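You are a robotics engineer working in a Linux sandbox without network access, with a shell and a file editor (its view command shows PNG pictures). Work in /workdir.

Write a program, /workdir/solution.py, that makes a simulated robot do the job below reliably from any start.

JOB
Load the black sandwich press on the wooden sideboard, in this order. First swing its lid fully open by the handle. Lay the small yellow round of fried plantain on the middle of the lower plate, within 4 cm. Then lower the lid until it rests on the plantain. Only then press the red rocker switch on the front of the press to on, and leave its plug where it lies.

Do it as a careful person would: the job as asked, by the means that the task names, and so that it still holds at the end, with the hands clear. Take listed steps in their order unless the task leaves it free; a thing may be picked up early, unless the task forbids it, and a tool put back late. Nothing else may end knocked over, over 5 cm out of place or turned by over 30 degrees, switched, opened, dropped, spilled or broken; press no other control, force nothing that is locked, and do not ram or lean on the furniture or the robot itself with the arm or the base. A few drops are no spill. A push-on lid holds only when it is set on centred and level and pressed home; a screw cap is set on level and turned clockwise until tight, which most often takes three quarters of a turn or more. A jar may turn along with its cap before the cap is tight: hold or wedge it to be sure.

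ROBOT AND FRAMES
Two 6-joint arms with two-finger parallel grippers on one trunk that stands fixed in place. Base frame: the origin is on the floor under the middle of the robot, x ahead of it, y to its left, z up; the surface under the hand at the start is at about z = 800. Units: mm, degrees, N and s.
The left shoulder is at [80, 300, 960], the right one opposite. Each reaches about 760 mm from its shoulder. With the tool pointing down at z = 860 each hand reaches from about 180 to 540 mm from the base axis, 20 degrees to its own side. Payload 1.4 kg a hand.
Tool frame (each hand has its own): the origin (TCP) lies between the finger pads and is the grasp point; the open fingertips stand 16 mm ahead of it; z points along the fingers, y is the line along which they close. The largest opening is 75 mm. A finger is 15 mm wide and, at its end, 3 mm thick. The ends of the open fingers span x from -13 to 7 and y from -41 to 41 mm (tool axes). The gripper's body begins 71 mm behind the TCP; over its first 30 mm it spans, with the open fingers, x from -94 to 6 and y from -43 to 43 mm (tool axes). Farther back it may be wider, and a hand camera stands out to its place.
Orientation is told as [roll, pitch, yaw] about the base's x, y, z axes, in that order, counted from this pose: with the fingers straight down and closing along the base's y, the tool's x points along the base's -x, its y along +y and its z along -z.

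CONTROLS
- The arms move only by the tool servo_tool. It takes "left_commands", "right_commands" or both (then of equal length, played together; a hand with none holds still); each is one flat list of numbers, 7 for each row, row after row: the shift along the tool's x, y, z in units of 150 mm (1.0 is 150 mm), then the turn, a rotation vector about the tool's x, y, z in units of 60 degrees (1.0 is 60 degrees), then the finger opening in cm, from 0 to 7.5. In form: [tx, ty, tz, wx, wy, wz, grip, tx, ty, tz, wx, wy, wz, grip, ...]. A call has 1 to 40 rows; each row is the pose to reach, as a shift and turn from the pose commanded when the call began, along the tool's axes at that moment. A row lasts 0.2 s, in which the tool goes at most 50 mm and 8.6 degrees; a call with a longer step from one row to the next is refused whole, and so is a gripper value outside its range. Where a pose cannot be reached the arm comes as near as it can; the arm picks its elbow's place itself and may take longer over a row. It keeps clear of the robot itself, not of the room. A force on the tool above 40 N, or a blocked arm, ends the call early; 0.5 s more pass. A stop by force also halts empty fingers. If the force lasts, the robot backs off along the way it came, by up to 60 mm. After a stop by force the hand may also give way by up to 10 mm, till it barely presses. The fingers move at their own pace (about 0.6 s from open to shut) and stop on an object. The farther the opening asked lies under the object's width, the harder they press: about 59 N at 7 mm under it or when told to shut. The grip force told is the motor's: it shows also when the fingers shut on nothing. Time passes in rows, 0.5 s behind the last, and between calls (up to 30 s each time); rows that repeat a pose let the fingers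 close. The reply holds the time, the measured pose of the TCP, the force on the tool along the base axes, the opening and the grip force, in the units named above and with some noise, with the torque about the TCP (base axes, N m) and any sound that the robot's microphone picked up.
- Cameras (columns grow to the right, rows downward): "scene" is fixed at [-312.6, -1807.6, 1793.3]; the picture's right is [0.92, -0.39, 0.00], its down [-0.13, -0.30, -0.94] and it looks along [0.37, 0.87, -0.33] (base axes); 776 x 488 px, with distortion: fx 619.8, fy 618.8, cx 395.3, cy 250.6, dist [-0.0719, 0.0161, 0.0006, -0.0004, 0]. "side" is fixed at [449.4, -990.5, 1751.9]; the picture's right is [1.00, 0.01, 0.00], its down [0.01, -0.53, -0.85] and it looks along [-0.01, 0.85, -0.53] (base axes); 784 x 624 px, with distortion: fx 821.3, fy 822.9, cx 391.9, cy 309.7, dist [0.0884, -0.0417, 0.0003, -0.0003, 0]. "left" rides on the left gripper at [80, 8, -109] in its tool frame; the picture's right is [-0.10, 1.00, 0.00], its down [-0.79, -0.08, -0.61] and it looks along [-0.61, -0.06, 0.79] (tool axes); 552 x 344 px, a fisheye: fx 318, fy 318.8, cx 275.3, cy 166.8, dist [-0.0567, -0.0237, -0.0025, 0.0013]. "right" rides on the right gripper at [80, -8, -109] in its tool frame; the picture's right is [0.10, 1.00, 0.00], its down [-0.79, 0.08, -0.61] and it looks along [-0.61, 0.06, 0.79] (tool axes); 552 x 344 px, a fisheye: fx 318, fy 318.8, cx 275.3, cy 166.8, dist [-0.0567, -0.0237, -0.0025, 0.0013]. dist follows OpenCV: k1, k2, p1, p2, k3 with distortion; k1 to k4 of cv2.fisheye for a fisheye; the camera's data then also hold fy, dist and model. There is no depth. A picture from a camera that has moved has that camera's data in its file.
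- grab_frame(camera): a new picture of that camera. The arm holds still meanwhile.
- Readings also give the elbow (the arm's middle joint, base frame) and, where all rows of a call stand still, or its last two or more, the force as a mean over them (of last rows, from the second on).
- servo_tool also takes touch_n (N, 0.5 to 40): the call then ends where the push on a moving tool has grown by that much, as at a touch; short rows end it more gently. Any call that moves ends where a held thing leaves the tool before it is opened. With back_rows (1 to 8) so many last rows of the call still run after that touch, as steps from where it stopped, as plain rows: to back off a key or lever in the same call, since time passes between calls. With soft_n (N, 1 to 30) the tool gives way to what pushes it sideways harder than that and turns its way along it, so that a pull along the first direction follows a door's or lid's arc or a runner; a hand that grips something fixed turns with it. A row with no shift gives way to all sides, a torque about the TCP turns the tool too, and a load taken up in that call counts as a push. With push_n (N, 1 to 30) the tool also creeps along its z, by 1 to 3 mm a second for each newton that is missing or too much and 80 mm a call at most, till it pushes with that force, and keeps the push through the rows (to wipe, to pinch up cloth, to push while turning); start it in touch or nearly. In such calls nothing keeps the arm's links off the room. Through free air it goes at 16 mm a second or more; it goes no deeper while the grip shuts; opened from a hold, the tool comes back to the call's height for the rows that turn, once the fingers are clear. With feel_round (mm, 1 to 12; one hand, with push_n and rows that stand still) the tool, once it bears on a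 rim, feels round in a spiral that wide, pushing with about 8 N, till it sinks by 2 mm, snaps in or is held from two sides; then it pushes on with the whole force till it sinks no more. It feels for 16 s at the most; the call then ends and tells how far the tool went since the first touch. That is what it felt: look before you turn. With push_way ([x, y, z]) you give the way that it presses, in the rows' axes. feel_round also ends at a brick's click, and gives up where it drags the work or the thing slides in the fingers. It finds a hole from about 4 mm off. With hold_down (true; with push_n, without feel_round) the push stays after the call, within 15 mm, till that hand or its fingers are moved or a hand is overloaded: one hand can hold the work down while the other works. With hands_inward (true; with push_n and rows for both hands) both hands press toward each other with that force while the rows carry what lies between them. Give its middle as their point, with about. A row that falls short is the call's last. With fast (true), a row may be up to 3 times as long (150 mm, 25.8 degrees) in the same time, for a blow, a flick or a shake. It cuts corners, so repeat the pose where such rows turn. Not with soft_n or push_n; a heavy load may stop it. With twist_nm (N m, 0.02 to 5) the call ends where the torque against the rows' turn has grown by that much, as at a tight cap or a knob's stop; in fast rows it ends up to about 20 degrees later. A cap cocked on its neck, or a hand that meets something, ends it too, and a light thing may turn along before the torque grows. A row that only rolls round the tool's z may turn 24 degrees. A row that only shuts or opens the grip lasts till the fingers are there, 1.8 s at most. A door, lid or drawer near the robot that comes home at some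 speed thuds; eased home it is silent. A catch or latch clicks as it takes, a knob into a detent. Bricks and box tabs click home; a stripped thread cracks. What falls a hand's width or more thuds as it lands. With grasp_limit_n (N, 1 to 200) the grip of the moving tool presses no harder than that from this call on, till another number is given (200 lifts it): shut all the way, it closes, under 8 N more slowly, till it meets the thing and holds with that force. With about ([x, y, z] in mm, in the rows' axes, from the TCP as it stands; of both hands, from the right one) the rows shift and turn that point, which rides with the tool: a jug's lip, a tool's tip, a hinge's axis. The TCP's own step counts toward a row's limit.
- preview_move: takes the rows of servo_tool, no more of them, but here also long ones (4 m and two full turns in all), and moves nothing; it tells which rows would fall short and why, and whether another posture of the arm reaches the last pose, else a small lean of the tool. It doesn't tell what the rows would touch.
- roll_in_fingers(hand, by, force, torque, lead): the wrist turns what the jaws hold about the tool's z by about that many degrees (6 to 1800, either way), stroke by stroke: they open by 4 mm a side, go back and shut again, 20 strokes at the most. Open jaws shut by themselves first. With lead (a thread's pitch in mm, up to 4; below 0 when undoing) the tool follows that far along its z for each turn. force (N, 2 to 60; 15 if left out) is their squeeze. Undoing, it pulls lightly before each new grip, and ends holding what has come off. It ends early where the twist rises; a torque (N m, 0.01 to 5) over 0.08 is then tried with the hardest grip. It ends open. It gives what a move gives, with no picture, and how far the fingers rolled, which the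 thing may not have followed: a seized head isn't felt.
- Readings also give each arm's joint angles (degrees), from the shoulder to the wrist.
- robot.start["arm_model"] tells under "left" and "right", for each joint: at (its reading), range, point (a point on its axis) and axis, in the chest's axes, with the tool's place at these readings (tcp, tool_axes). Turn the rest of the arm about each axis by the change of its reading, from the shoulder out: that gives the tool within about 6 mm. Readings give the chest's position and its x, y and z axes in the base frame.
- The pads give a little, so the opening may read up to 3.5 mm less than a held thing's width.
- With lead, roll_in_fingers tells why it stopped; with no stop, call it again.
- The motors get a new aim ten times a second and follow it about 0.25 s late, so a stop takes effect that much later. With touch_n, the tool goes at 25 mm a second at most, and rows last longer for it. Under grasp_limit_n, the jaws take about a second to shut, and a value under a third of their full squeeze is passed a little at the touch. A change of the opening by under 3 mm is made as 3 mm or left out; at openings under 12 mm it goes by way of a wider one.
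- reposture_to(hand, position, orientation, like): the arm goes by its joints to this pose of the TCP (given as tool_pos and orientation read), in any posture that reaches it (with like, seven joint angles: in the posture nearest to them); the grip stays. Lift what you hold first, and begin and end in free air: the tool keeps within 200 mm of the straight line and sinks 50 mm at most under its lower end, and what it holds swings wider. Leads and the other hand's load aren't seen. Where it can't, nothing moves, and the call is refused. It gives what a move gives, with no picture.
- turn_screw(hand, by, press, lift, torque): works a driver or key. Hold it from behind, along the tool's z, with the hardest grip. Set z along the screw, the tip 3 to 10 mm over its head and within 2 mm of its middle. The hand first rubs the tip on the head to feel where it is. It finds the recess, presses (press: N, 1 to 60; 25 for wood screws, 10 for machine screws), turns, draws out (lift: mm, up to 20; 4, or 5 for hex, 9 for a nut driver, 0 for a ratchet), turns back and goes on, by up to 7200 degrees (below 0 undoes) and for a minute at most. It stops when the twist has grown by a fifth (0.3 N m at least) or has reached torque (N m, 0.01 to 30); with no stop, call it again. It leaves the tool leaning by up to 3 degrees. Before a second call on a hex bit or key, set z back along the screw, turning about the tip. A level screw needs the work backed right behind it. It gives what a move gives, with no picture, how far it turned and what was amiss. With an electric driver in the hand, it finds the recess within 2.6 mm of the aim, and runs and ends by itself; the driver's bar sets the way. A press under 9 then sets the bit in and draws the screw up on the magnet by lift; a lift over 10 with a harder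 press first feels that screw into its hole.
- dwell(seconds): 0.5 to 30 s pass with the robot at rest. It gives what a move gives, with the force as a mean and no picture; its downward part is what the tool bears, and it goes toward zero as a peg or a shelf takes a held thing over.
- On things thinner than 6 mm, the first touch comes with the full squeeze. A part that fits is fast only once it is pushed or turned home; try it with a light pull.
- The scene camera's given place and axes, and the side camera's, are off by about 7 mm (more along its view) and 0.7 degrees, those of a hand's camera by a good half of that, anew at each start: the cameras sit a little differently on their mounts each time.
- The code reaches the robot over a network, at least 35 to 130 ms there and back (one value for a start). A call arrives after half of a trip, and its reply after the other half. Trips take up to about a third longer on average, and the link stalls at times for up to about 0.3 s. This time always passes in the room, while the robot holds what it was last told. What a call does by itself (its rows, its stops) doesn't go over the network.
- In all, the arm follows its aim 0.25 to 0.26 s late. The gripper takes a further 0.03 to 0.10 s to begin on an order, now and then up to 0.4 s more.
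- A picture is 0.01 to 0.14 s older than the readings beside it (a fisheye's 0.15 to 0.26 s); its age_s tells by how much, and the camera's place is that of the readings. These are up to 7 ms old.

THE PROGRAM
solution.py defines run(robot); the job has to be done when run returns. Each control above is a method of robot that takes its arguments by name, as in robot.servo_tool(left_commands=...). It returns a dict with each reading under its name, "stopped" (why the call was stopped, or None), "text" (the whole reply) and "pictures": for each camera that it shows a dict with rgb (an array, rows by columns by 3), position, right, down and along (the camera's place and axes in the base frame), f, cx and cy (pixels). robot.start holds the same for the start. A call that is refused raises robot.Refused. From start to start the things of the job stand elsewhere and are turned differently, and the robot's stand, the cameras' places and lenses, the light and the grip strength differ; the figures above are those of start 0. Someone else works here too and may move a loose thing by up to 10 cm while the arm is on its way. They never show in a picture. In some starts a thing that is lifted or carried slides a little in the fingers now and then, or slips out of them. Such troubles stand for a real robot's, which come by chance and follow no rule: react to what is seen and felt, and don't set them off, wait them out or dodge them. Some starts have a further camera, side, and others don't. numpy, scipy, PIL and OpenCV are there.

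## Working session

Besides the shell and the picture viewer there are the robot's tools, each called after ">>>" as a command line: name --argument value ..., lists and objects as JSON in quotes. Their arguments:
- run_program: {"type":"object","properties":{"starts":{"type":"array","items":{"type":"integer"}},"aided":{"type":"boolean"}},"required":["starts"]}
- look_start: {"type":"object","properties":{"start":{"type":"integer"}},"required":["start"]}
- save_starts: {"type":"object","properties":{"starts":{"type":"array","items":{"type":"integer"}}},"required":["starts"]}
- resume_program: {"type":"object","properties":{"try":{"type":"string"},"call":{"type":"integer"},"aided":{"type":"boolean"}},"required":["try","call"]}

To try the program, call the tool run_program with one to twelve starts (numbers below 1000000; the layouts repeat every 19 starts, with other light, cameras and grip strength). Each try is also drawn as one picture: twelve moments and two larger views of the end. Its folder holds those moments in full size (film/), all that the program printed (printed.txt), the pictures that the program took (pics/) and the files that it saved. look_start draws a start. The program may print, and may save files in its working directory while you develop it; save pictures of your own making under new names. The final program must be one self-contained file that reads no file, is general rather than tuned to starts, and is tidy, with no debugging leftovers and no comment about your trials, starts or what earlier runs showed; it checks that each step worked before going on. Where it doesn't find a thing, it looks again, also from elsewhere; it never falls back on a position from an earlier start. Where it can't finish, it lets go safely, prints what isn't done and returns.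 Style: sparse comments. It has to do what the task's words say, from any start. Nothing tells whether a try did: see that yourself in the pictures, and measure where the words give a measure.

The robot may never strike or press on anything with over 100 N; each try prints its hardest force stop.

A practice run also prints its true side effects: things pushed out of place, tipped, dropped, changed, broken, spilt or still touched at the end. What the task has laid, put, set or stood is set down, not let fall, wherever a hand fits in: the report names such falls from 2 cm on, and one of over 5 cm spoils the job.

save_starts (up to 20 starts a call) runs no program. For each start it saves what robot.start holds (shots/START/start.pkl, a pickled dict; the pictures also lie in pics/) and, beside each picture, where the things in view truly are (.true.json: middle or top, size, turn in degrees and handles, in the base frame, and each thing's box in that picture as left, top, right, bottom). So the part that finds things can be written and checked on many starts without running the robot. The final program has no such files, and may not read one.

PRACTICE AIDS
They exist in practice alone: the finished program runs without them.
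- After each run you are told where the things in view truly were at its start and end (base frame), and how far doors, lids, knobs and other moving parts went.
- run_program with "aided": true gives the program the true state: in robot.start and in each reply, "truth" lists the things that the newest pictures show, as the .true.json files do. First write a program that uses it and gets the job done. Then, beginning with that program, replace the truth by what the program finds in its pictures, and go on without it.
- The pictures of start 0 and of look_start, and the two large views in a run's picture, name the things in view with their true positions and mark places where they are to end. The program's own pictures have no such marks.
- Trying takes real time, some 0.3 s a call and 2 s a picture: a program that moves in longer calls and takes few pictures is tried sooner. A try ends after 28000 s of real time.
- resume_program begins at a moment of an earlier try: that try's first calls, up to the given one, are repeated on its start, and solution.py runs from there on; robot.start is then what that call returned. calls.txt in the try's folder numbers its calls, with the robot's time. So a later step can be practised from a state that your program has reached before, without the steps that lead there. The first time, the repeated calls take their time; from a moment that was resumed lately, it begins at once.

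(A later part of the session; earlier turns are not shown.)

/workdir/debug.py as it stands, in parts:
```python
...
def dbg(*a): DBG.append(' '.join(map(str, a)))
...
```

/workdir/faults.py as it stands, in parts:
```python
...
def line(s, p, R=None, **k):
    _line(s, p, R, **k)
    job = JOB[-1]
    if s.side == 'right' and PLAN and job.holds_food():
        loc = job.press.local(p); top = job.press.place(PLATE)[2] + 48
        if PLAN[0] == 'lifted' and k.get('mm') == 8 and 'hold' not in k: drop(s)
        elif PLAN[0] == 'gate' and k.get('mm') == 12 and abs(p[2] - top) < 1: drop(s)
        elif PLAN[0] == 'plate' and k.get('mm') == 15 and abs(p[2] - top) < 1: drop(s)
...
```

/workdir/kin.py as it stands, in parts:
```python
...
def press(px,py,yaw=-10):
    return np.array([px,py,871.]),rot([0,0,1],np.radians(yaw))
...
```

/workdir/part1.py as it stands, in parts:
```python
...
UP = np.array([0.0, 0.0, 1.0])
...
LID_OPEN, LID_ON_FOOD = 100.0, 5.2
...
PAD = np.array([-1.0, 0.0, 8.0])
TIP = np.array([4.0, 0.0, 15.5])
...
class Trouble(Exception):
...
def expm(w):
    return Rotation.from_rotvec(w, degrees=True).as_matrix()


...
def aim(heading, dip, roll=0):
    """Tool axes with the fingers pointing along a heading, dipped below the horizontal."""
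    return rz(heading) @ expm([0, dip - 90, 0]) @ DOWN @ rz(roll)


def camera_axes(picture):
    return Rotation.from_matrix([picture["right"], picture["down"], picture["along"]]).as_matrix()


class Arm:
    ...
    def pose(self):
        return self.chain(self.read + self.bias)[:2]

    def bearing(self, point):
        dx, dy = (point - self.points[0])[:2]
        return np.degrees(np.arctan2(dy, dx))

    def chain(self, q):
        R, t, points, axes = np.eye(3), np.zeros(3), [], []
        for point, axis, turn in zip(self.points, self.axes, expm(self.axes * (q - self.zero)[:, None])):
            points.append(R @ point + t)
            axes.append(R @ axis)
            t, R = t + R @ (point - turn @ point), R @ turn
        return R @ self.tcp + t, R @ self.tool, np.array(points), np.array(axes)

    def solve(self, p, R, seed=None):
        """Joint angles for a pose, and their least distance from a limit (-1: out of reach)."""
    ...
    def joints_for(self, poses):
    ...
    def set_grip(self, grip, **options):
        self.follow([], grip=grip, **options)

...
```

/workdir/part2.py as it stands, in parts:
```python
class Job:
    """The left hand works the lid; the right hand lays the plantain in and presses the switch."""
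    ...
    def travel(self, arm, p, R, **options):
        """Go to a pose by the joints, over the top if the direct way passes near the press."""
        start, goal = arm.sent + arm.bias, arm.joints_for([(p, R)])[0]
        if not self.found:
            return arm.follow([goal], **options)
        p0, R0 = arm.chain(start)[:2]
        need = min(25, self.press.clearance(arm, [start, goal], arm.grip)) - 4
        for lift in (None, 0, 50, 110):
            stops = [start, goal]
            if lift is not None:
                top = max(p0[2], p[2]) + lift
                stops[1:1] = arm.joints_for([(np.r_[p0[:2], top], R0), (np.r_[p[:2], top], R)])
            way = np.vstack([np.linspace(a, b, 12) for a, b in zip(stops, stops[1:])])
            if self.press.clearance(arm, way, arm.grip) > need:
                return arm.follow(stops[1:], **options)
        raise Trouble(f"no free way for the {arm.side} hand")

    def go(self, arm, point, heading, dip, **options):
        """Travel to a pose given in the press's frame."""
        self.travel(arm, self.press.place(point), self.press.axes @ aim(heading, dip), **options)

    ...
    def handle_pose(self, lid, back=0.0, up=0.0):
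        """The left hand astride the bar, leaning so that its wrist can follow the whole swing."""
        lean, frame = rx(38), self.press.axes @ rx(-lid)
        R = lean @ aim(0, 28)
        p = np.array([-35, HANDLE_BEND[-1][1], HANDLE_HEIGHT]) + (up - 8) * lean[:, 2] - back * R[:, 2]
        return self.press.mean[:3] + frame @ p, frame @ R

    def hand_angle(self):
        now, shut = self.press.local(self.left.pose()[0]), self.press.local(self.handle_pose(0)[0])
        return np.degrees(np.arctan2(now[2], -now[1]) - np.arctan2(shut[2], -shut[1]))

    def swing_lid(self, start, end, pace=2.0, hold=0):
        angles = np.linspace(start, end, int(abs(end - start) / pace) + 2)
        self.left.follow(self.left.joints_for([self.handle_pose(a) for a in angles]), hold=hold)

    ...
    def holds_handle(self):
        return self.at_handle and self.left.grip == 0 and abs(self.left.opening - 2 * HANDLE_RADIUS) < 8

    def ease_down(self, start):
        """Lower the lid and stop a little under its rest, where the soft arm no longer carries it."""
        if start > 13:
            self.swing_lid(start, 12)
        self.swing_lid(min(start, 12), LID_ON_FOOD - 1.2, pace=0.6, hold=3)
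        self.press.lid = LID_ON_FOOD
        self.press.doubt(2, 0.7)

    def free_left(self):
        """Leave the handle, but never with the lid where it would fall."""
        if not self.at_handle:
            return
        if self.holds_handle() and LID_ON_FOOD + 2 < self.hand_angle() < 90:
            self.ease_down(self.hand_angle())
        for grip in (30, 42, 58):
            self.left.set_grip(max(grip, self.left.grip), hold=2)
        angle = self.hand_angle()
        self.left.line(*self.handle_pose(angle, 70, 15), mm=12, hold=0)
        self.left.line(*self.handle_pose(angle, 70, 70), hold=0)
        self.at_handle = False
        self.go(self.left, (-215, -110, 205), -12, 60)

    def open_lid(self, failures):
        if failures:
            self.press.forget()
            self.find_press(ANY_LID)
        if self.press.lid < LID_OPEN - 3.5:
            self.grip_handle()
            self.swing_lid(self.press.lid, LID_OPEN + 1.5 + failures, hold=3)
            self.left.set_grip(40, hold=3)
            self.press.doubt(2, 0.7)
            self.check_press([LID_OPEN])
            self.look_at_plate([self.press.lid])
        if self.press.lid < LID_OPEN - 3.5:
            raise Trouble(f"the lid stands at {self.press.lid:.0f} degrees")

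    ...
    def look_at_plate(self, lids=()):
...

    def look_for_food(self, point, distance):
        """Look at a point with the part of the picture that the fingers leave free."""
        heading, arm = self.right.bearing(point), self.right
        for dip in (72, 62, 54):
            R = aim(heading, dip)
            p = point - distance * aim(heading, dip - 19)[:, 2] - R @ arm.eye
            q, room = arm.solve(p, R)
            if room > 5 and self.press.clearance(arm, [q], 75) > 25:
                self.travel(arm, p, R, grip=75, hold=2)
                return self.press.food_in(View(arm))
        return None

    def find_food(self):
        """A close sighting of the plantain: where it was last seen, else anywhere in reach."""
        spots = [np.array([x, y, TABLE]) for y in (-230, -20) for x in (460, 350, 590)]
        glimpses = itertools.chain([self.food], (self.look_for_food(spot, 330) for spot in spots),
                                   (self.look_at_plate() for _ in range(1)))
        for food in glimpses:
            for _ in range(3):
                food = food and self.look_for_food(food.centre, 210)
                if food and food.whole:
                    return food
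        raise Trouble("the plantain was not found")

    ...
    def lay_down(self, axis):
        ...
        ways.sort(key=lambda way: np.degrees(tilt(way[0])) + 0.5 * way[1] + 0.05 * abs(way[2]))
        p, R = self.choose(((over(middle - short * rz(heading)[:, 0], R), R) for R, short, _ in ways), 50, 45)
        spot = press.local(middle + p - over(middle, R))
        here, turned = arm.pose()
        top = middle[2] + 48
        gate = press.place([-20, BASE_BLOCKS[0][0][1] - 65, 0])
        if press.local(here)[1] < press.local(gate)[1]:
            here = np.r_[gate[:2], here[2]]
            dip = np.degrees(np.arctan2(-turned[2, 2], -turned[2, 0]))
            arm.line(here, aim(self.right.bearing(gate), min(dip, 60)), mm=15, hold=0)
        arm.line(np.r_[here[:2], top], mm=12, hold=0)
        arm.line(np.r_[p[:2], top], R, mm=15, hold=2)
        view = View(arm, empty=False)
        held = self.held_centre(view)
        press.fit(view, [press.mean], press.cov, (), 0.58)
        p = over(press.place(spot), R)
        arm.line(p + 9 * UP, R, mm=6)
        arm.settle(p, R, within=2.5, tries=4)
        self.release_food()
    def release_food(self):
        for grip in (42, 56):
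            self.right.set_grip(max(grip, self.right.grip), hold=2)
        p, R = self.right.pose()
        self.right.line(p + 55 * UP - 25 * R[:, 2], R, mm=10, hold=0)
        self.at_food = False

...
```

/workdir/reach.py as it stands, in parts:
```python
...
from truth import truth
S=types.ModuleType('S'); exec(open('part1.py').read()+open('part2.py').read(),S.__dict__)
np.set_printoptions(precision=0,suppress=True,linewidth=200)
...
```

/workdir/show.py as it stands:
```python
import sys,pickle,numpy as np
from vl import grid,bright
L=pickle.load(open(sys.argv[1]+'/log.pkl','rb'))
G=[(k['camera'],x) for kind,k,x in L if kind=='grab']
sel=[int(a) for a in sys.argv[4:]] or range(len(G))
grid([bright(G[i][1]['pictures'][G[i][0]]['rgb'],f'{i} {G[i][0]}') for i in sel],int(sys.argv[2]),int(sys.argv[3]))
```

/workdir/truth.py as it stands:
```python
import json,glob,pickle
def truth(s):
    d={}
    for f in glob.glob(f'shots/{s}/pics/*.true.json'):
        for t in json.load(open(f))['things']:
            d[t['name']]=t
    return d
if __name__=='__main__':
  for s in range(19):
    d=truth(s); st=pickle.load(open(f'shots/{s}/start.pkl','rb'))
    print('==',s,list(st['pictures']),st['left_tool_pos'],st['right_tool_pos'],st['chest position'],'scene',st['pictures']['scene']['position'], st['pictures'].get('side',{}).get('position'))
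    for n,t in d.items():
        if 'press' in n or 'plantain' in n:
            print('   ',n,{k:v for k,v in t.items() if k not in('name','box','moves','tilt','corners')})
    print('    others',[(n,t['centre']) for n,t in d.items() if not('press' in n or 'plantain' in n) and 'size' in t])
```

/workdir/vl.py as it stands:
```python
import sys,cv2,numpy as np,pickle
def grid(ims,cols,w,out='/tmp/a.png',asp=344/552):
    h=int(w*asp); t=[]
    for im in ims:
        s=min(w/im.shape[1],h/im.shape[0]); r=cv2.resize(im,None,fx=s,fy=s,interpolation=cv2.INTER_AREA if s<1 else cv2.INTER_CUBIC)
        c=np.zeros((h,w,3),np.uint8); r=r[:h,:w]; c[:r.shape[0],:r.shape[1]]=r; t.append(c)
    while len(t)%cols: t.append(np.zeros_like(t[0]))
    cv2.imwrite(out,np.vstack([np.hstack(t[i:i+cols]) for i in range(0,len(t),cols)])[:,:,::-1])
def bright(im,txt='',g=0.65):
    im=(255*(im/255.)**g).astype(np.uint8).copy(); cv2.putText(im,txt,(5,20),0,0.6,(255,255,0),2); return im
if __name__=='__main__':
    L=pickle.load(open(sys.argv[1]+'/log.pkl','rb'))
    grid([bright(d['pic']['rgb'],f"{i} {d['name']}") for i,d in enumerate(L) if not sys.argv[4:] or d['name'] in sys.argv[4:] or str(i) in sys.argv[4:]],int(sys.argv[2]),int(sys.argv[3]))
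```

```bash
cd /workdir && python - <<'EOF'
s=open('part2.py').read()
s=s.replace('''            if lift is not None:
                top = max(p0[2], p[2]) + lift
                stops[1:1] = arm.joints_for([(np.r_[p0[:2], top], R0), (np.r_[p[:2], top], R)])
''','''            if lift is not None:
                top = max(p0[2], p[2]) + lift
                above = [arm.solve(np.r_[p0[:2], top], R0, start), arm.solve(np.r_[p[:2], top], R, goal)]
                stops[1:1] = [q for q, room in above if room > 2]
''')
s=s.replace('''        self.left.line(*self.handle_pose(angle, 70, 70), hold=0)
        self.at_handle = False
        self.go(self.left, (-215, -110, 205), -12, 60)
''','''        self.left.line(*self.handle_pose(angle, 70, 60), hold=0)
        self.at_handle = False
        if angle < 45:
            self.go(self.left, (-215, -110, 205), -12, 60)
''')
s=s.replace('''    def look_for_food(self, point, distance):
        """Look at a point with the part of the picture that the fingers leave free."""
        heading, arm = self.right.bearing(point), self.right
        for dip in (72, 62, 54):
            R = aim(heading, dip)
''','''    def look_for_food(self, point, distances):
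        """Look at a point with the part of the picture that the fingers leave free."""
        heading, arm = self.right.bearing(point), self.right
        for distance, dip in itertools.product(distances, (72, 62, 54)):
            R = aim(heading, dip)
''')
s=s.replace('''        glimpses = itertools.chain([self.food], (self.look_for_food(spot, 330) for spot in spots),
                                   (self.look_at_plate() for _ in range(1)))
        for food in glimpses:
            for _ in range(3):
                food = food and self.look_for_food(food.centre, 210)
                if food and food.whole:
                    return food
''','''        glimpses = itertools.chain([self.food], (self.look_for_food(spot, [330]) for spot in spots),
                                   (self.look_at_plate() for _ in range(1)))
        for food in glimpses:
            if food and food.on_plate:
                food = self.look_at_plate() or food
                if food.whole:
                    return food
            for _ in range(3):
                food = food and self.look_for_food(food.centre, [210, 270, 330])
                if food and food.whole:
                    return food
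''')
open('part2.py','w').write(s)
EOF
export OMP_NUM_THREADS=1; python show.py runs/021_start3 3 520 23 24 26 30 20 22
```

```text
(no output)
```

View /tmp/a.png

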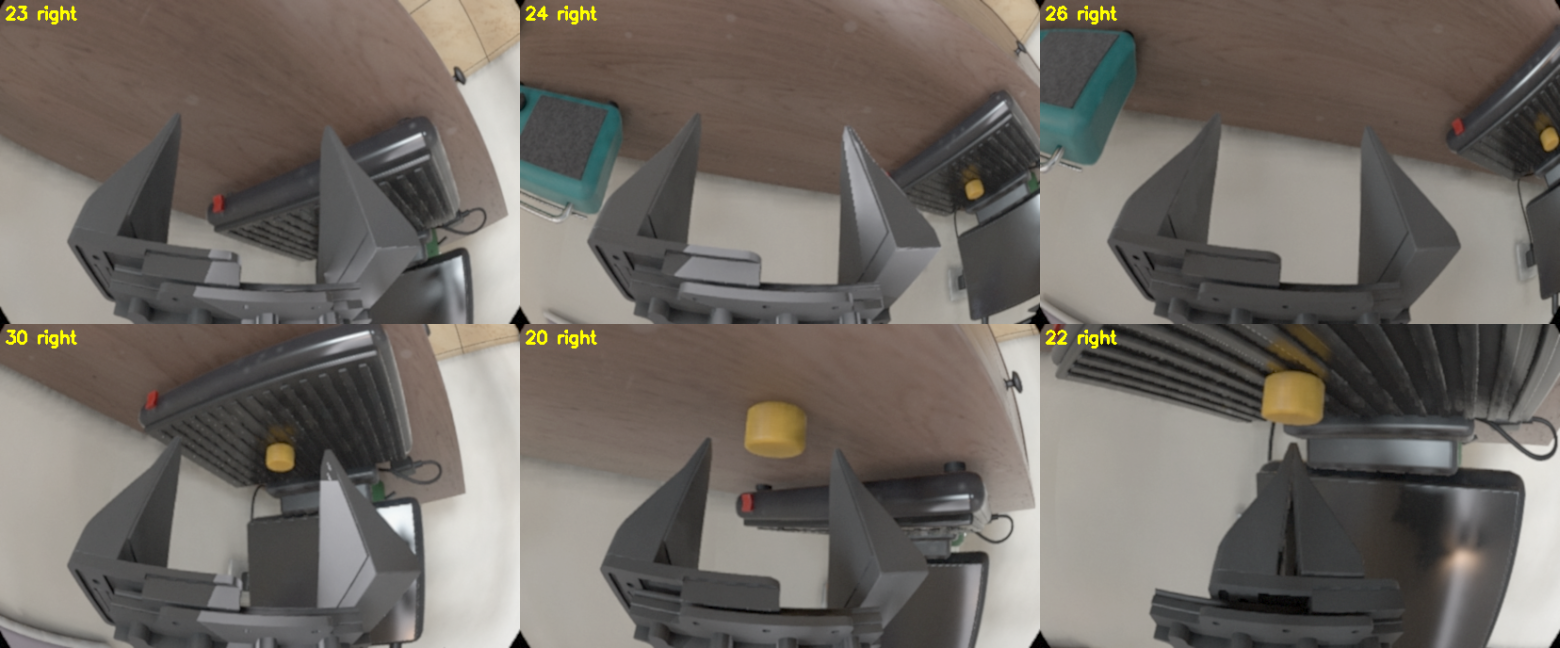

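```bash
cd /workdir && python - <<'EOF'
s=open('part2.py').read()
s=s.replace('''                food = self.look_at_plate() or food
                if food.whole:
''','''                food = self.look_at_plate()
                if food and food.whole:
''')
open('part2.py','w').write(s)
EOF
cat > faults2.py <<'EOF'

# ---- deliberate faults (practice only): lid left short of open, then plantain tipped on its side ----
STATE = dict(short=True, tip=True)
_swing = Job.swing_lid
def swing(s, a, b, **k):
    if STATE['short'] and b > 100: STATE['short'] = False; b = 94
    _swing(s, a, b, **k)
Job.swing_lid = swing
_poses = Job.grasp_poses
def poses(s, food):
    if STATE['tip']:
        R = aim(s.right.bearing(food.centre), 40); c = np.r_[food.centre[:2], food.height + 4]
        return [(c - R @ PAD, R)]
    return _poses(s, food)
Job.grasp_poses = poses
_lay = Job.lay_down
def lay(s, axis):
    if STATE['tip']:
        STATE['tip'] = False
        p, R = s.right.pose(); R2 = aim(s.right.bearing(p), 112)
        s.right.line(p + 15 * UP, R); s.right.line(p + 15 * UP, R2); s.right.line(np.r_[p[:2], s.press.table + 32], R2, mm=6, hold=2)
        dbg(' >>> TIP'); s.right.set_grip(50, hold=5); s.right.line(p + 40 * UP, R2)
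        raise Trouble('tipped on purpose')
    _lay(s, axis)
Job.lay_down = lay
EOF
cat part1.py part2.py debug.py faults2.py > solution.py && python -c "import solution" && export OMP_NUM_THREADS=1 && python mock2.py 0 2 3 4 7 15 18
```

```text
0 [547. 201.] ok ['151:30/48', '70:39/48', '63:70/24'] tilt 0 off 0 61 465 {'r0': 116, 'wall': 68, 'lantern': 115, 'radio': 96, 'arms': 58, 'l0': 72, 'r1': 12, 'r2': 127, 'l2': 64, 'r3': 15, 'r4': 42}
2 [547. 251.] ok ['158:14/48', '53:42/48', '61:70/24'] tilt 0 off 0 61 470 {'r0': 117, 'wall': 73, 'lantern': 135, 'radio': 92, 'arms': 72, 'l0': 71, 'r1': 12, 'r2': 129, 'l2': 59, 'r3': 15, 'r4': 42}
3 [547. 301.] ok ['117:21/48', '52:45/40', '57:70/22'] tilt 8 off 0 61 470 {'r0': 117, 'wall': 74, 'lantern': 135, 'radio': 82, 'arms': 70, 'l0': 71, 'r1': 12, 'r2': 130, 'l2': 54, 'r3': 11, 'r4': 41}
4 [497. 251.] ok ['126:28/48', '71:45/48', '83:70/24'] tilt 0 off 0 61 461 {'r0': 117, 'wall': 73, 'lantern': 115, 'radio': 87, 'arms': 71, 'l0': 72, 'r1': 12, 'r2': 130, 'l2': 61, 'r3': 15, 'r4': 42}
7 [597. 251.] ok ['127:13/48', '49:39/40', '60:55/24'] tilt 8 off 0 61 472 {'r0': 116, 'wall': 96, 'lantern': 135, 'radio': 96, 'arms': 69, 'l0': 71, 'r1': 12, 'r2': 128, 'l2': 57, 'r3': 12, 'r4': 39}
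15 [597. 301.] ok ['110:16/48', '48:42/34', '63:50/22'] tilt 14 off 8 61 476 {'r0': 117, 'wall': 105, 'lantern': 135, 'radio': 88, 'arms': 72, 'l0': 71, 'r1': 12, 'r2': 129, 'l2': 53, 'r3': 11, 'r4': 38}
18 [497. 201.] ok ['152:16/48', '85:42/48', '85:70/24'] tilt 0 off 0 61 459 {'r0': 116, 'wall': 68, 'lantern': 122, 'radio': 96, 'arms': 70, 'l0': 72, 'r1': 12, 'r2': 128, 'l2': 66, 'r3': 15, 'r4': 42}
```

>>> run_program --starts '[3,15,18,4]' --aided true

```text
start 3: the program ran to its end; ended at 186 s after 98 calls; force stops 0; side effects: none; picture: runs/022_start3/film.png
truly, at the start (base frame, mm): sandwich press plate middle [522.0, 163.0, 893.0], turned to -0.0 degrees (shut 0.0, open 100.0); fried plantain round middle [497.0, -135.0, 811.0], turned 87.0 degrees; sandwich press switch middle [611.0, 31.0, 828.0], turned to -7.0 degrees (shut -7.0, open 7.0); sandwich press plug middle [429.0, 370.0, 821.0], turned -90.0 degrees; sandwich press cord middle [453.0, 344.0, 837.0]; sandwich press middle [526.0, 185.0, 834.0], turned -10.0 degrees; lantern switch middle [486.0, 480.0, 835.0], turned to -0.0 degrees (shut 0.0, open 44.0); lantern bail middle [504.0, 480.0, 978.0], turned to 0.1 degrees (shut -80.0, open 80.0); radio middle [602.0, -521.0, 896.0], turned -95.0 degrees; radio volume knob middle [546.0, -568.0, 856.0], turned to 0.0 degrees (shut 0.0, open 270.0); storm lantern middle [550.0, 480.0, 897.0], turned -90.0 degrees; coin middle [394.0, -604.0, 811.0], turned 129.0 degrees; trinket dish middle [410.0, -620.0, 812.0], turned 90.0 degrees; door key middle [410.0, -620.0, 812.0], turned 120.0 degrees; coin middle [432.0, -620.0, 809.0], turned 170.0 degrees; radio tuning knob middle [542.0, -615.0, 856.0], turned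 to 0.0 degrees (shut 0.0, open 270.0)
truly, at the end (base frame, mm): sandwich press plate middle [523.0, 165.0, 905.0], turned to 5.2 degrees (shut 0.0, open 100.0); fried plantain round middle [521.0, 170.0, 869.0], turned 111.0 degrees; sandwich press switch middle [611.0, 32.0, 827.0], turned to 7.0 degrees (shut -7.0, open 7.0); sandwich press plug middle [429.0, 370.0, 821.0], turned -90.0 degrees; sandwich press middle [526.0, 186.0, 834.0], turned -10.0 degrees; lantern bail middle [504.0, 480.0, 978.0], turned to 0.1 degrees (shut -80.0, open 80.0); radio middle [602.0, -521.0, 896.0], turned -95.0 degrees; storm lantern middle [550.0, 480.0, 897.0], turned -90.0 degrees; top sideboard drawer middle [464.0, 0.0, 630.0], slid to 0.0 (shut 0.0, open 308.0); radio volume knob middle [546.0, -568.0, 856.0], turned to 0.0 degrees (shut 0.0, open 270.0); storm lantern plug middle [738.0, 350.0, 1000.0], turned -90.0 degrees
truly, parts that move: sandwich press plate turns from 0 (shut) to 100 (open) degrees: -0 at the start, -0 to 96.7 on the way, 5.2 at the end; sandwich press switch turns from -7 (shut) to 7 (open) degrees: -7 at the start, -7 to 7 on the way, 7 at the end; lantern switch turns from 0 (shut) to 44 (open) degrees: -0 at the start, -0 to -0 on the way, -0 at the end; lantern bail turns from -80 (shut) to 80 (open) degrees: 0.1 at the start, 0.1 to 0.1 on the way, 0.1 at the end; radio volume knob turns from 0 (shut) to 270 (open) degrees: 0 at the start, 0 to 0 on the way, 0 at the end; radio tuning knob turns from 0 (shut) to 270 (open) degrees: 0 at the start, 0 to 0 on the way, 0 at the end; top sideboard drawer slides from 0 (shut) to 308 (open) mm: 0 at the start, 0 to 0 on the way, 0 at the end; middle sideboard drawer slides from 0 (shut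) to 308 (open) mm: 0 at the start, 0 to 0 on the way, 0 at the end
Trying again to lay the plantain on the plate: the right hand cannot reach [ 497. -147.  854.].
The press is loaded, shut on the plantain and switched on.

start 15: the program ran to its end; ended at 192 s after 104 calls; force stops 0; side effects: none; picture: runs/022_start15/film.png
truly, at the start (base frame, mm): sandwich press plate middle [572.0, 163.0, 893.0], turned to -0.0 degrees (shut 0.0, open 100.0); fried plantain round middle [535.0, -167.0, 811.0], turned 1.0 degrees; sandwich press switch middle [661.0, 31.0, 828.0], turned to -7.0 degrees (shut -7.0, open 7.0); sandwich press plug middle [479.0, 370.0, 821.0], turned -90.0 degrees; sandwich press cord middle [503.0, 344.0, 837.0]; lantern switch middle [536.0, 480.0, 835.0], turned to -0.0 degrees (shut 0.0, open 44.0); sandwich press middle [576.0, 185.0, 834.0], turned -10.0 degrees; coin middle [444.0, -604.0, 811.0], turned 129.0 degrees; lantern bail middle [554.0, 480.0, 978.0], turned to 0.1 degrees (shut -80.0, open 80.0); trinket dish middle [460.0, -620.0, 812.0], turned 90.0 degrees; door key middle [460.0, -620.0, 812.0], turned 120.0 degrees; radio volume knob middle [596.0, -568.0, 856.0], turned to 0.0 degrees (shut 0.0, open 270.0); radio middle [652.0, -521.0, 896.0], turned -95.0 degrees; coin middle [482.0, -620.0, 809.0], turned 170.0 degrees; storm lantern middle [600.0, 480.0, 897.0], turned -90.0 degrees; coin middle [448.0, -640.0, 809.0], turned 90.0 degrees
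truly, at the end (base frame, mm): sandwich press plate middle [573.0, 165.0, 904.0], turned to 4.6 degrees (shut 0.0, open 100.0); fried plantain round middle [556.0, 153.0, 869.0], turned 27.0 degrees; sandwich press switch middle [661.0, 32.0, 827.0], turned to 7.0 degrees (shut -7.0, open 7.0); sandwich press cord middle [503.0, 345.0, 837.0]; sandwich press plug middle [479.0, 370.0, 821.0], turned -90.0 degrees; sandwich press middle [576.0, 186.0, 834.0], turned -10.0 degrees; lantern bail middle [554.0, 480.0, 978.0], turned to 0.1 degrees (shut -80.0, open 80.0); radio middle [652.0, -521.0, 896.0], turned -95.0 degrees; lantern switch middle [536.0, 480.0, 835.0], turned to -0.0 degrees (shut 0.0, open 44.0); storm lantern middle [600.0, 480.0, 897.0], turned -90.0 degrees; top sideboard drawer middle [514.0, 0.0, 630.0], slid to 0.0 (shut 0.0, open 308.0); radio volume knob middle [596.0, -568.0, 856.0], turned to 0.0 degrees (shut 0.0, open 270.0); storm lantern plug middle [788.0, 350.0, 1000.0], turned -90.0 degrees
truly, parts that move: sandwich press plate turns from 0 (shut) to 100 (open) degrees: -0 at the start, -0 to 95.4 on the way, 4.6 at the end; sandwich press switch turns from -7 (shut) to 7 (open) degrees: -7 at the start, -7 to 7 on the way, 7 at the end; lantern switch turns from 0 (shut) to 44 (open) degrees: -0 at the start, -0 to -0 on the way, -0 at the end; lantern bail turns from -80 (shut) to 80 (open) degrees: 0.1 at the start, 0.1 to 0.1 on the way, 0.1 at the end; radio volume knob turns from 0 (shut) to 270 (open) degrees: 0 at the start, 0 to 0 on the way, 0 at the end; radio tuning knob turns from 0 (shut) to 270 (open) degrees: 0 at the start, 0 to 0 on the way, 0 at the end; top sideboard drawer slides from 0 (shut) to 308 (open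) mm: 0 at the start, 0 to 0 on the way, 0 at the end; middle sideboard drawer slides from 0 (shut) to 308 (open) mm: 0 at the start, 0 to 0 on the way, 0 at the end
Trying again to lay the plantain on the plate: the right hand cannot reach [ 530. -166.  853.].
The press is loaded, shut on the plantain and switched on.

start 18: the program ran to its end; ended at 96 s after 52 calls; force stops 0; side effects: none; picture: runs/022_start18/film.png
truly, at the start (base frame, mm): sandwich press plate middle [472.0, 63.0, 893.0], turned to -0.0 degrees (shut 0.0, open 100.0); fried plantain round middle [374.0, -207.0, 811.0], turned 55.0 degrees; sandwich press switch middle [561.0, -69.0, 828.0], turned to -7.0 degrees (shut -7.0, open 7.0); sandwich press plug middle [379.0, 270.0, 821.0], turned -90.0 degrees; sandwich press cord middle [403.0, 244.0, 837.0]; lantern switch middle [436.0, 380.0, 835.0], turned to -0.0 degrees (shut 0.0, open 44.0); lantern bail middle [454.0, 380.0, 978.0], turned to 0.1 degrees (shut -80.0, open 80.0); storm lantern middle [500.0, 380.0, 897.0], turned -90.0 degrees; sandwich press middle [476.0, 85.0, 834.0], turned -10.0 degrees; top sideboard drawer middle [414.0, -100.0, 630.0], slid to 0.0 (shut 0.0, open 308.0); storm lantern cord middle [642.0, 285.0, 845.0]; radio middle [552.0, -621.0, 896.0], turned -95.0 degrees; radio volume knob middle [496.0, -668.0, 856.0], turned to 0.0 degrees (shut 0.0, open 270.0); storm lantern plug middle [688.0, 250.0, 1000.0], turned -90.0 degrees; radio tuning knob middle [492.0, -715.0, 856.0], turned to 0.0 degrees (shut 0.0, open 270.0); trinket dish middle [360.0, -720.0, 812.0], turned 90.0 degrees
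truly, at the end (base frame, mm): sandwich press plate middle [505.0, 246.0, 1006.0], turned to 100.0 degrees (shut 0.0, open 100.0); fried plantain round middle [374.0, -211.0, 816.0], turned 108.0 degrees; second sandwich press plate top [473.0, 69.0, 858.0], turned -10.0 degrees; sandwich press switch middle [561.0, -68.0, 828.0], turned to -7.0 degrees (shut -7.0, open 7.0); lantern bail middle [454.0, 380.0, 978.0], turned to 0.1 degrees (shut -80.0, open 80.0); top sideboard drawer middle [414.0, -100.0, 630.0], slid to 0.0 (shut 0.0, open 308.0); sandwich press middle [476.0, 86.0, 834.0], turned -10.0 degrees; storm lantern plug middle [688.0, 250.0, 1000.0], turned -90.0 degrees; storm lantern middle [500.0, 380.0, 897.0], turned -90.0 degrees; lantern switch middle [436.0, 380.0, 835.0], turned to -0.0 degrees (shut 0.0, open 44.0); sandwich press cord middle [403.0, 244.0, 837.0]; sandwich press plug middle [379.0, 270.0, 821.0], turned -90.0 degrees; storm lantern cord middle [642.0, 285.0, 845.0]; radio middle [552.0, -621.0, 896.0], turned -95.0 degrees
truly, parts that move: sandwich press plate turns from 0 (shut) to 100 (open) degrees: -0 at the start, -0 to 100 on the way, 100 at the end; sandwich press switch turns from -7 (shut) to 7 (open) degrees: -7 at the start, -7 to -7 on the way, -7 at the end; lantern switch turns from 0 (shut) to 44 (open) degrees: -0 at the start, -0 to -0 on the way, -0 at the end; lantern bail turns from -80 (shut) to 80 (open) degrees: 0.1 at the start, 0.1 to 0.1 on the way, 0.1 at the end; top sideboard drawer slides from 0 (shut) to 308 (open) mm: 0 at the start, 0 to 0 on the way, 0 at the end; radio volume knob turns from 0 (shut) to 270 (open) degrees: 0 at the start, 0 to 0 on the way, 0 at the end; radio tuning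 knob turns from 0 (shut) to 270 (open) degrees: 0 at the start, 0 to 0 on the way, 0 at the end; middle sideboard drawer slides from 0 (shut) to 308 (open) mm: 0 at the start, 0 to 0 on the way, 0 at the end
Trying again to lay the plantain on the plate: tipped on purpose.
Stopped: the right hand cannot reach [ 372. -219.  901.]. Not done: lay the plantain on the plate, lower the lid onto it, switch the press on.
Could not draw back: the right hand cannot reach [ 372. -219.  901.].

start 4: the program ran to its end; ended at 183 s after 104 calls; force stops 0; side effects: none; picture: runs/022_start4/film.png
truly, at the start (base frame, mm): sandwich press plate middle [472.0, 113.0, 893.0], turned to -0.0 degrees (shut 0.0, open 100.0); fried plantain round middle [442.0, -94.0, 811.0], turned 82.0 degrees; sandwich press switch middle [561.0, -19.0, 828.0], turned to -7.0 degrees (shut -7.0, open 7.0); sandwich press plug middle [379.0, 320.0, 821.0], turned -90.0 degrees; sandwich press cord middle [403.0, 294.0, 837.0]; lantern switch middle [436.0, 430.0, 835.0], turned to -0.0 degrees (shut 0.0, open 44.0); lantern bail middle [454.0, 430.0, 978.0], turned to 0.1 degrees (shut -80.0, open 80.0); storm lantern middle [500.0, 430.0, 897.0], turned -90.0 degrees; sandwich press middle [476.0, 135.0, 834.0], turned -10.0 degrees; radio middle [552.0, -571.0, 896.0], turned -95.0 degrees; radio volume knob middle [496.0, -618.0, 856.0], turned to 0.0 degrees (shut 0.0, open 270.0); storm lantern cord middle [642.0, 335.0, 845.0]; top sideboard drawer middle [414.0, -50.0, 630.0], slid to 0.0 (shut 0.0, open 308.0); coin middle [382.0, -670.0, 809.0], turned 170.0 degrees; radio tuning knob middle [492.0, -665.0, 856.0], turned to 0.0 degrees (shut 0.0, open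 270.0); trinket dish middle [360.0, -670.0, 812.0], turned 90.0 degrees
truly, at the end (base frame, mm): sandwich press plate middle [473.0, 116.0, 906.0], turned to 5.3 degrees (shut 0.0, open 100.0); fried plantain round middle [472.0, 123.0, 869.0], turned 99.0 degrees; sandwich press switch middle [561.0, -18.0, 827.0], turned to 7.0 degrees (shut -7.0, open 7.0); sandwich press cord middle [403.0, 295.0, 837.0]; sandwich press plug middle [379.0, 320.0, 821.0], turned -90.0 degrees; sandwich press middle [476.0, 136.0, 834.0], turned -10.0 degrees; lantern bail middle [454.0, 430.0, 978.0], turned to 0.1 degrees (shut -80.0, open 80.0); radio middle [552.0, -571.0, 896.0], turned -95.0 degrees; lantern switch middle [436.0, 430.0, 835.0], turned to -0.0 degrees (shut 0.0, open 44.0); storm lantern middle [500.0, 430.0, 897.0], turned -90.0 degrees; top sideboard drawer middle [414.0, -50.0, 630.0], slid to 0.0 (shut 0.0, open 308.0); radio volume knob middle [496.0, -618.0, 856.0], turned to 0.0 degrees (shut 0.0, open 270.0); storm lantern plug middle [688.0, 300.0, 1000.0], turned -90.0 degrees
truly, parts that move: sandwich press plate turns from 0 (shut) to 100 (open) degrees: -0 at the start, -0 to 95.3 on the way, 5.3 at the end; sandwich press switch turns from -7 (shut) to 7 (open) degrees: -7 at the start, -7 to 7 on the way, 7 at the end; lantern switch turns from 0 (shut) to 44 (open) degrees: -0 at the start, -0 to -0 on the way, -0 at the end; lantern bail turns from -80 (shut) to 80 (open) degrees: 0.1 at the start, 0.1 to 0.1 on the way, 0.1 at the end; radio volume knob turns from 0 (shut) to 270 (open) degrees: 0 at the start, 0 to 0 on the way, 0 at the end; top sideboard drawer slides from 0 (shut) to 308 (open) mm: 0 at the start, 0 to 0 on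 the way, 0 at the end; radio tuning knob turns from 0 (shut) to 270 (open) degrees: 0 at the start, 0 to 0 on the way, 0 at the end
Trying again to lay the plantain on the plate: the right hand cannot reach [437. -98. 857.].
The press is loaded, shut on the plantain and switched on.
```

```bash
cd /workdir && for r in 3 15 4 18; do echo == $r; grep -E "swing|fit#[5-9] |Trying|TIP|Stopped" runs/022_start$r/dbg.txt | cut -c1-170; done; echo; grep -h -A2 "swing 0>102" runs/01[3-9]*/dbg.txt runs/02[01]*/dbg.txt | cut -c1-90 | grep -v '^--' | awk '{printf "%s ", ($1=="swing")? "\n hand "$4" |" : $5}' | head -50
```

```text
== 3
 swing 0>94 hand 93.1 op 21.8 miss [-2.9 -4.1  3.5] F[-4.  -2.8 -2.2]
 fit#6 r 0.85/78 lid 99.7 [561.5 295.8 870.3 -10.8] b[-1.2  0.9 -1.8  1.3 -0.1  0.5] true 95.7 [547.0, 301.0]
 fit#7 r 0.95/125 lid 98.5 [561.8 295.3 870.3 -11.1] b[-1.5  1.1 -1.4  1.7 -0.3  0.3] true 95.9 [547.0, 301.0]
Trying again to lay the plantain on the plate: the right hand cannot reach [ 497. -147.  854.].
 swing 98>12 hand 11.2 op 21.6 miss [ 0.7  2.4 -4.9] F[ 4.6 -1.4 -0.1]
 swing 12>4 hand 5.4 op 21.4 miss [1.5 3.9 6.6] F[-1.4  5.2  2.7]
== 15
 swing 0>94 hand 93.4 op 21.8 miss [ 1.3 -3.1  2.2] F[-2.1 -3.4 -4.1]
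 fit#6 r 0.85/82 lid 99.7 [588.9 307.3 870.5  -8.9] b[ 0.3 -0.1 -0.3  0.5  0.6 -1.3] true 94.4 [597.0, 301.0]
 fit#7 r 0.88/123 lid 97.8 [590.6 308.9 870.5  -8.9] b[ 0.7 -0.2 -0.1  0.3  0.3 -0.9] true 94.5 [597.0, 301.0]
Trying again to lay the plantain on the plate: the right hand cannot reach [ 530. -166.  853.].
 swing 98>12 hand 9.3 op 21.4 miss [ -6.1   2.  -14.5] F[ 1.9 -2.7  0.2]
 swing 12>4 hand 4.5 op 21.4 miss [-5.8  5.9  1.9] F[-6.2  5.1  3. ]
== 4
 swing 0>94 hand 93.6 op 21.9 miss [ 1.  -2.   3.4] F[ 0.5 -1.4  1.6]
 fit#6 r 0.79/76 lid 99.4 [492.6 253.9 870.6  -9.3] b[-0.1 -0.3 -0.4  0.6  0.6 -0.6] true 94.6 [497.0, 251.0]
 fit#7 r 0.93/123 lid 96.9 [494.4 255.2 870.5  -9.4] b[ 0.2 -0.5  0.1  0.3  0.5 -0.4] true 94.7 [497.0, 251.0]
Trying again to lay the plantain on the plate: the right hand cannot reach [437. -98. 857.].
 swing 97>12 hand 9.9 op 21.4 miss [ -4.2   0.7 -11.2] F[-2.8  4.1  0.9]
 swing 12>4 hand 5.0 op 21.4 miss [-3.   4.6  4.7] F[-4.4  6.9  2.4]
== 18
 swing 0>94 hand 93.5 op 21.8 miss [-2.  -2.3  0. ] F[-0.2 -0.8  0.7]
 fit#6 r 0.88/80 lid 99.8 [514.7 193.4 870.9 -11. ] b[-1.7  1.1 -2.   1.  -1.1  0.2] true 96.2 [497.0, 201.0]
 fit#7 r 0.94/137 lid 99.0 [513.4 190.8 871.  -11.8] b[-2.5  0.6 -0.6  1.6 -1.2 -0.4] true 96.3 [497.0, 201.0]
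 >>> TIP
Trying again to lay the plantain on the plate: tipped on purpose.
Stopped: the right hand cannot reach [ 372. -219.  901.]. Not done: lay the plantain on the plate, lower the lid onto it, switch the press on.


 hand 101.4 | 100.8 100.6 
 hand 101.6 | 100.5 100.5 
 hand 100.5 | 100.3 99.7 
 hand 101.0 | 100.8 100.6 
 hand 100.3 | 100.6 100.9 
 hand 100.9 | 100.7 100.8 
 hand 101.0 | 100.5 100.1 
 hand 101.1 | 100.5 100.5 
 hand 101.3 | 100.5 100.1 
 hand 101.0 | 100.3 99.9 
 hand 101.2 | 100.6 100.2 
 hand 101.2 | 100.7 100.6 
 hand 101.1 | 100.5 100.7 
 hand 101.7 | 100.8 100.4 
 hand 101.1 | 100.9 100.5 
 hand 100.8 | 100.2 100.1 
 hand 100.7 | 100.4 100.3 
 hand 101.2 | 100.7 100.3 
 hand 101.1 | 100.6 100.0 
 hand 100.5 | 100.6 100.0 
 hand 101.3 | 100.8 100.4 
 hand 100.6 | 100.6 100.8 
 hand 100.7 | 100.5 100.7 
 hand 101.2 | 100.8 100.6 
 hand 100.6 | 100.0 100.1 
 hand 101.0 | 100.8 100.5 
 hand 101.2 | 100.6 100.5 
 hand 100.7 | 100.1 100.1 
 hand 101.9 | 100.9 100.5 
 hand 100.8 | 100.7 100.1 
 hand 101.7 | 101.0 100.5 
 hand 101.7 | 101.2 100.8 
 hand 101.1 | 100.5 100.2 
 hand 101.3 | 100.8 100.6 
 hand 100.6 | 100.1 99.9 
 hand 101.7 | 101.1 100.5 
 hand 101.7 | 101.1 100.8 
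 hand 100.8 | 100.1 99.7 
 hand 100.5 | 100.4 100.6 
 hand 100.3 | 100.5 100.6 
 hand 100.5 | 100.7 100.2 
```

```bash
cd /workdir && python - <<'EOF'
s=open('part1.py').read()
s=s.replace('''def camera_axes(picture):''','''def dip_of(R):
    return np.degrees(np.arctan2(-R[2, 2], -R[2, 0]))


def camera_axes(picture):''')
open('part1.py','w').write(s)
s=open('part2.py').read()
s=s.replace('''            dip = np.degrees(np.arctan2(-turned[2, 2], -turned[2, 0]))
            arm.line(here, aim(self.right.bearing(gate), min(dip, 60)), mm=15, hold=0)
''','''            arm.line(here, aim(arm.bearing(gate), min(dip_of(turned), 60)), mm=15, hold=0)
''')
s=s.replace('''        self.right.line(p + 55 * UP - 25 * R[:, 2], R, mm=10, hold=0)
''','''        less_steep = R @ expm([0, min(70 - dip_of(R), 0), 0])
        self.right.line(p + 55 * UP - 25 * R[:, 2], less_steep, mm=10, hold=0)
''')
s=s.replace('''            self.swing_lid(self.press.lid, LID_OPEN + 1.5 + failures, hold=3)
            self.left.set_grip(40, hold=3)
''','''            self.swing_to_stop()
            self.left.set_grip(40, hold=3)
''')
s=s.replace('''    def ease_down(self, start):''','''    def swing_to_stop(self):
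        """Lead the lagging hand a little past the stop, and farther if the hinge holds it back."""
        start = self.press.lid
        for end in LID_OPEN + np.array([1.5, 3, 4.5, 6]):
            self.swing_lid(start, end, hold=3)
            if not self.holds_handle():
                raise Trouble("the handle slipped out")
            if self.hand_angle() > LID_OPEN - 0.5:
                return
            start = end

    def ease_down(self, start):''')
open('part2.py','w').write(s)
s=open('faults2.py').read()
s=s.replace("R = aim(s.right.bearing(food.centre), 40)","R = aim(s.right.bearing(food.centre), 33)")
s=s.replace("R2 = aim(s.right.bearing(p), 112)","R2 = next(R2 for R2 in (aim(s.right.bearing(p), d) for d in range(112, 80, -2)) if s.right.solve(p + 25 * UP, R2)[1] > 3)")
s=s.replace("s.right.line(p + 40 * UP, R2)","s.right.line(p + 10 * UP, R2)")
open('faults2.py','w').write(s)
EOF
cat part1.py part2.py debug.py faults2.py > solution.py && python -c "import solution" && export OMP_NUM_THREADS=1 && python mock2.py 0 15
```

```text
0 [547. 201.] ok ['151:30/48', '70:39/48', '63:70/24'] tilt 0 off 0 61 465 {'r0': 116, 'wall': 68, 'lantern': 115, 'radio': 96, 'arms': 58, 'l0': 72, 'r1': 12, 'r2': 127, 'l2': 64, 'r3': 15, 'r4': 42}
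15 [597. 301.] ok ['110:16/48', '48:42/34', '63:50/22'] tilt 14 off 8 61 476 {'r0': 117, 'wall': 105, 'lantern': 135, 'radio': 88, 'arms': 72, 'l0': 71, 'r1': 12, 'r2': 129, 'l2': 53, 'r3': 11, 'r4': 38}
```

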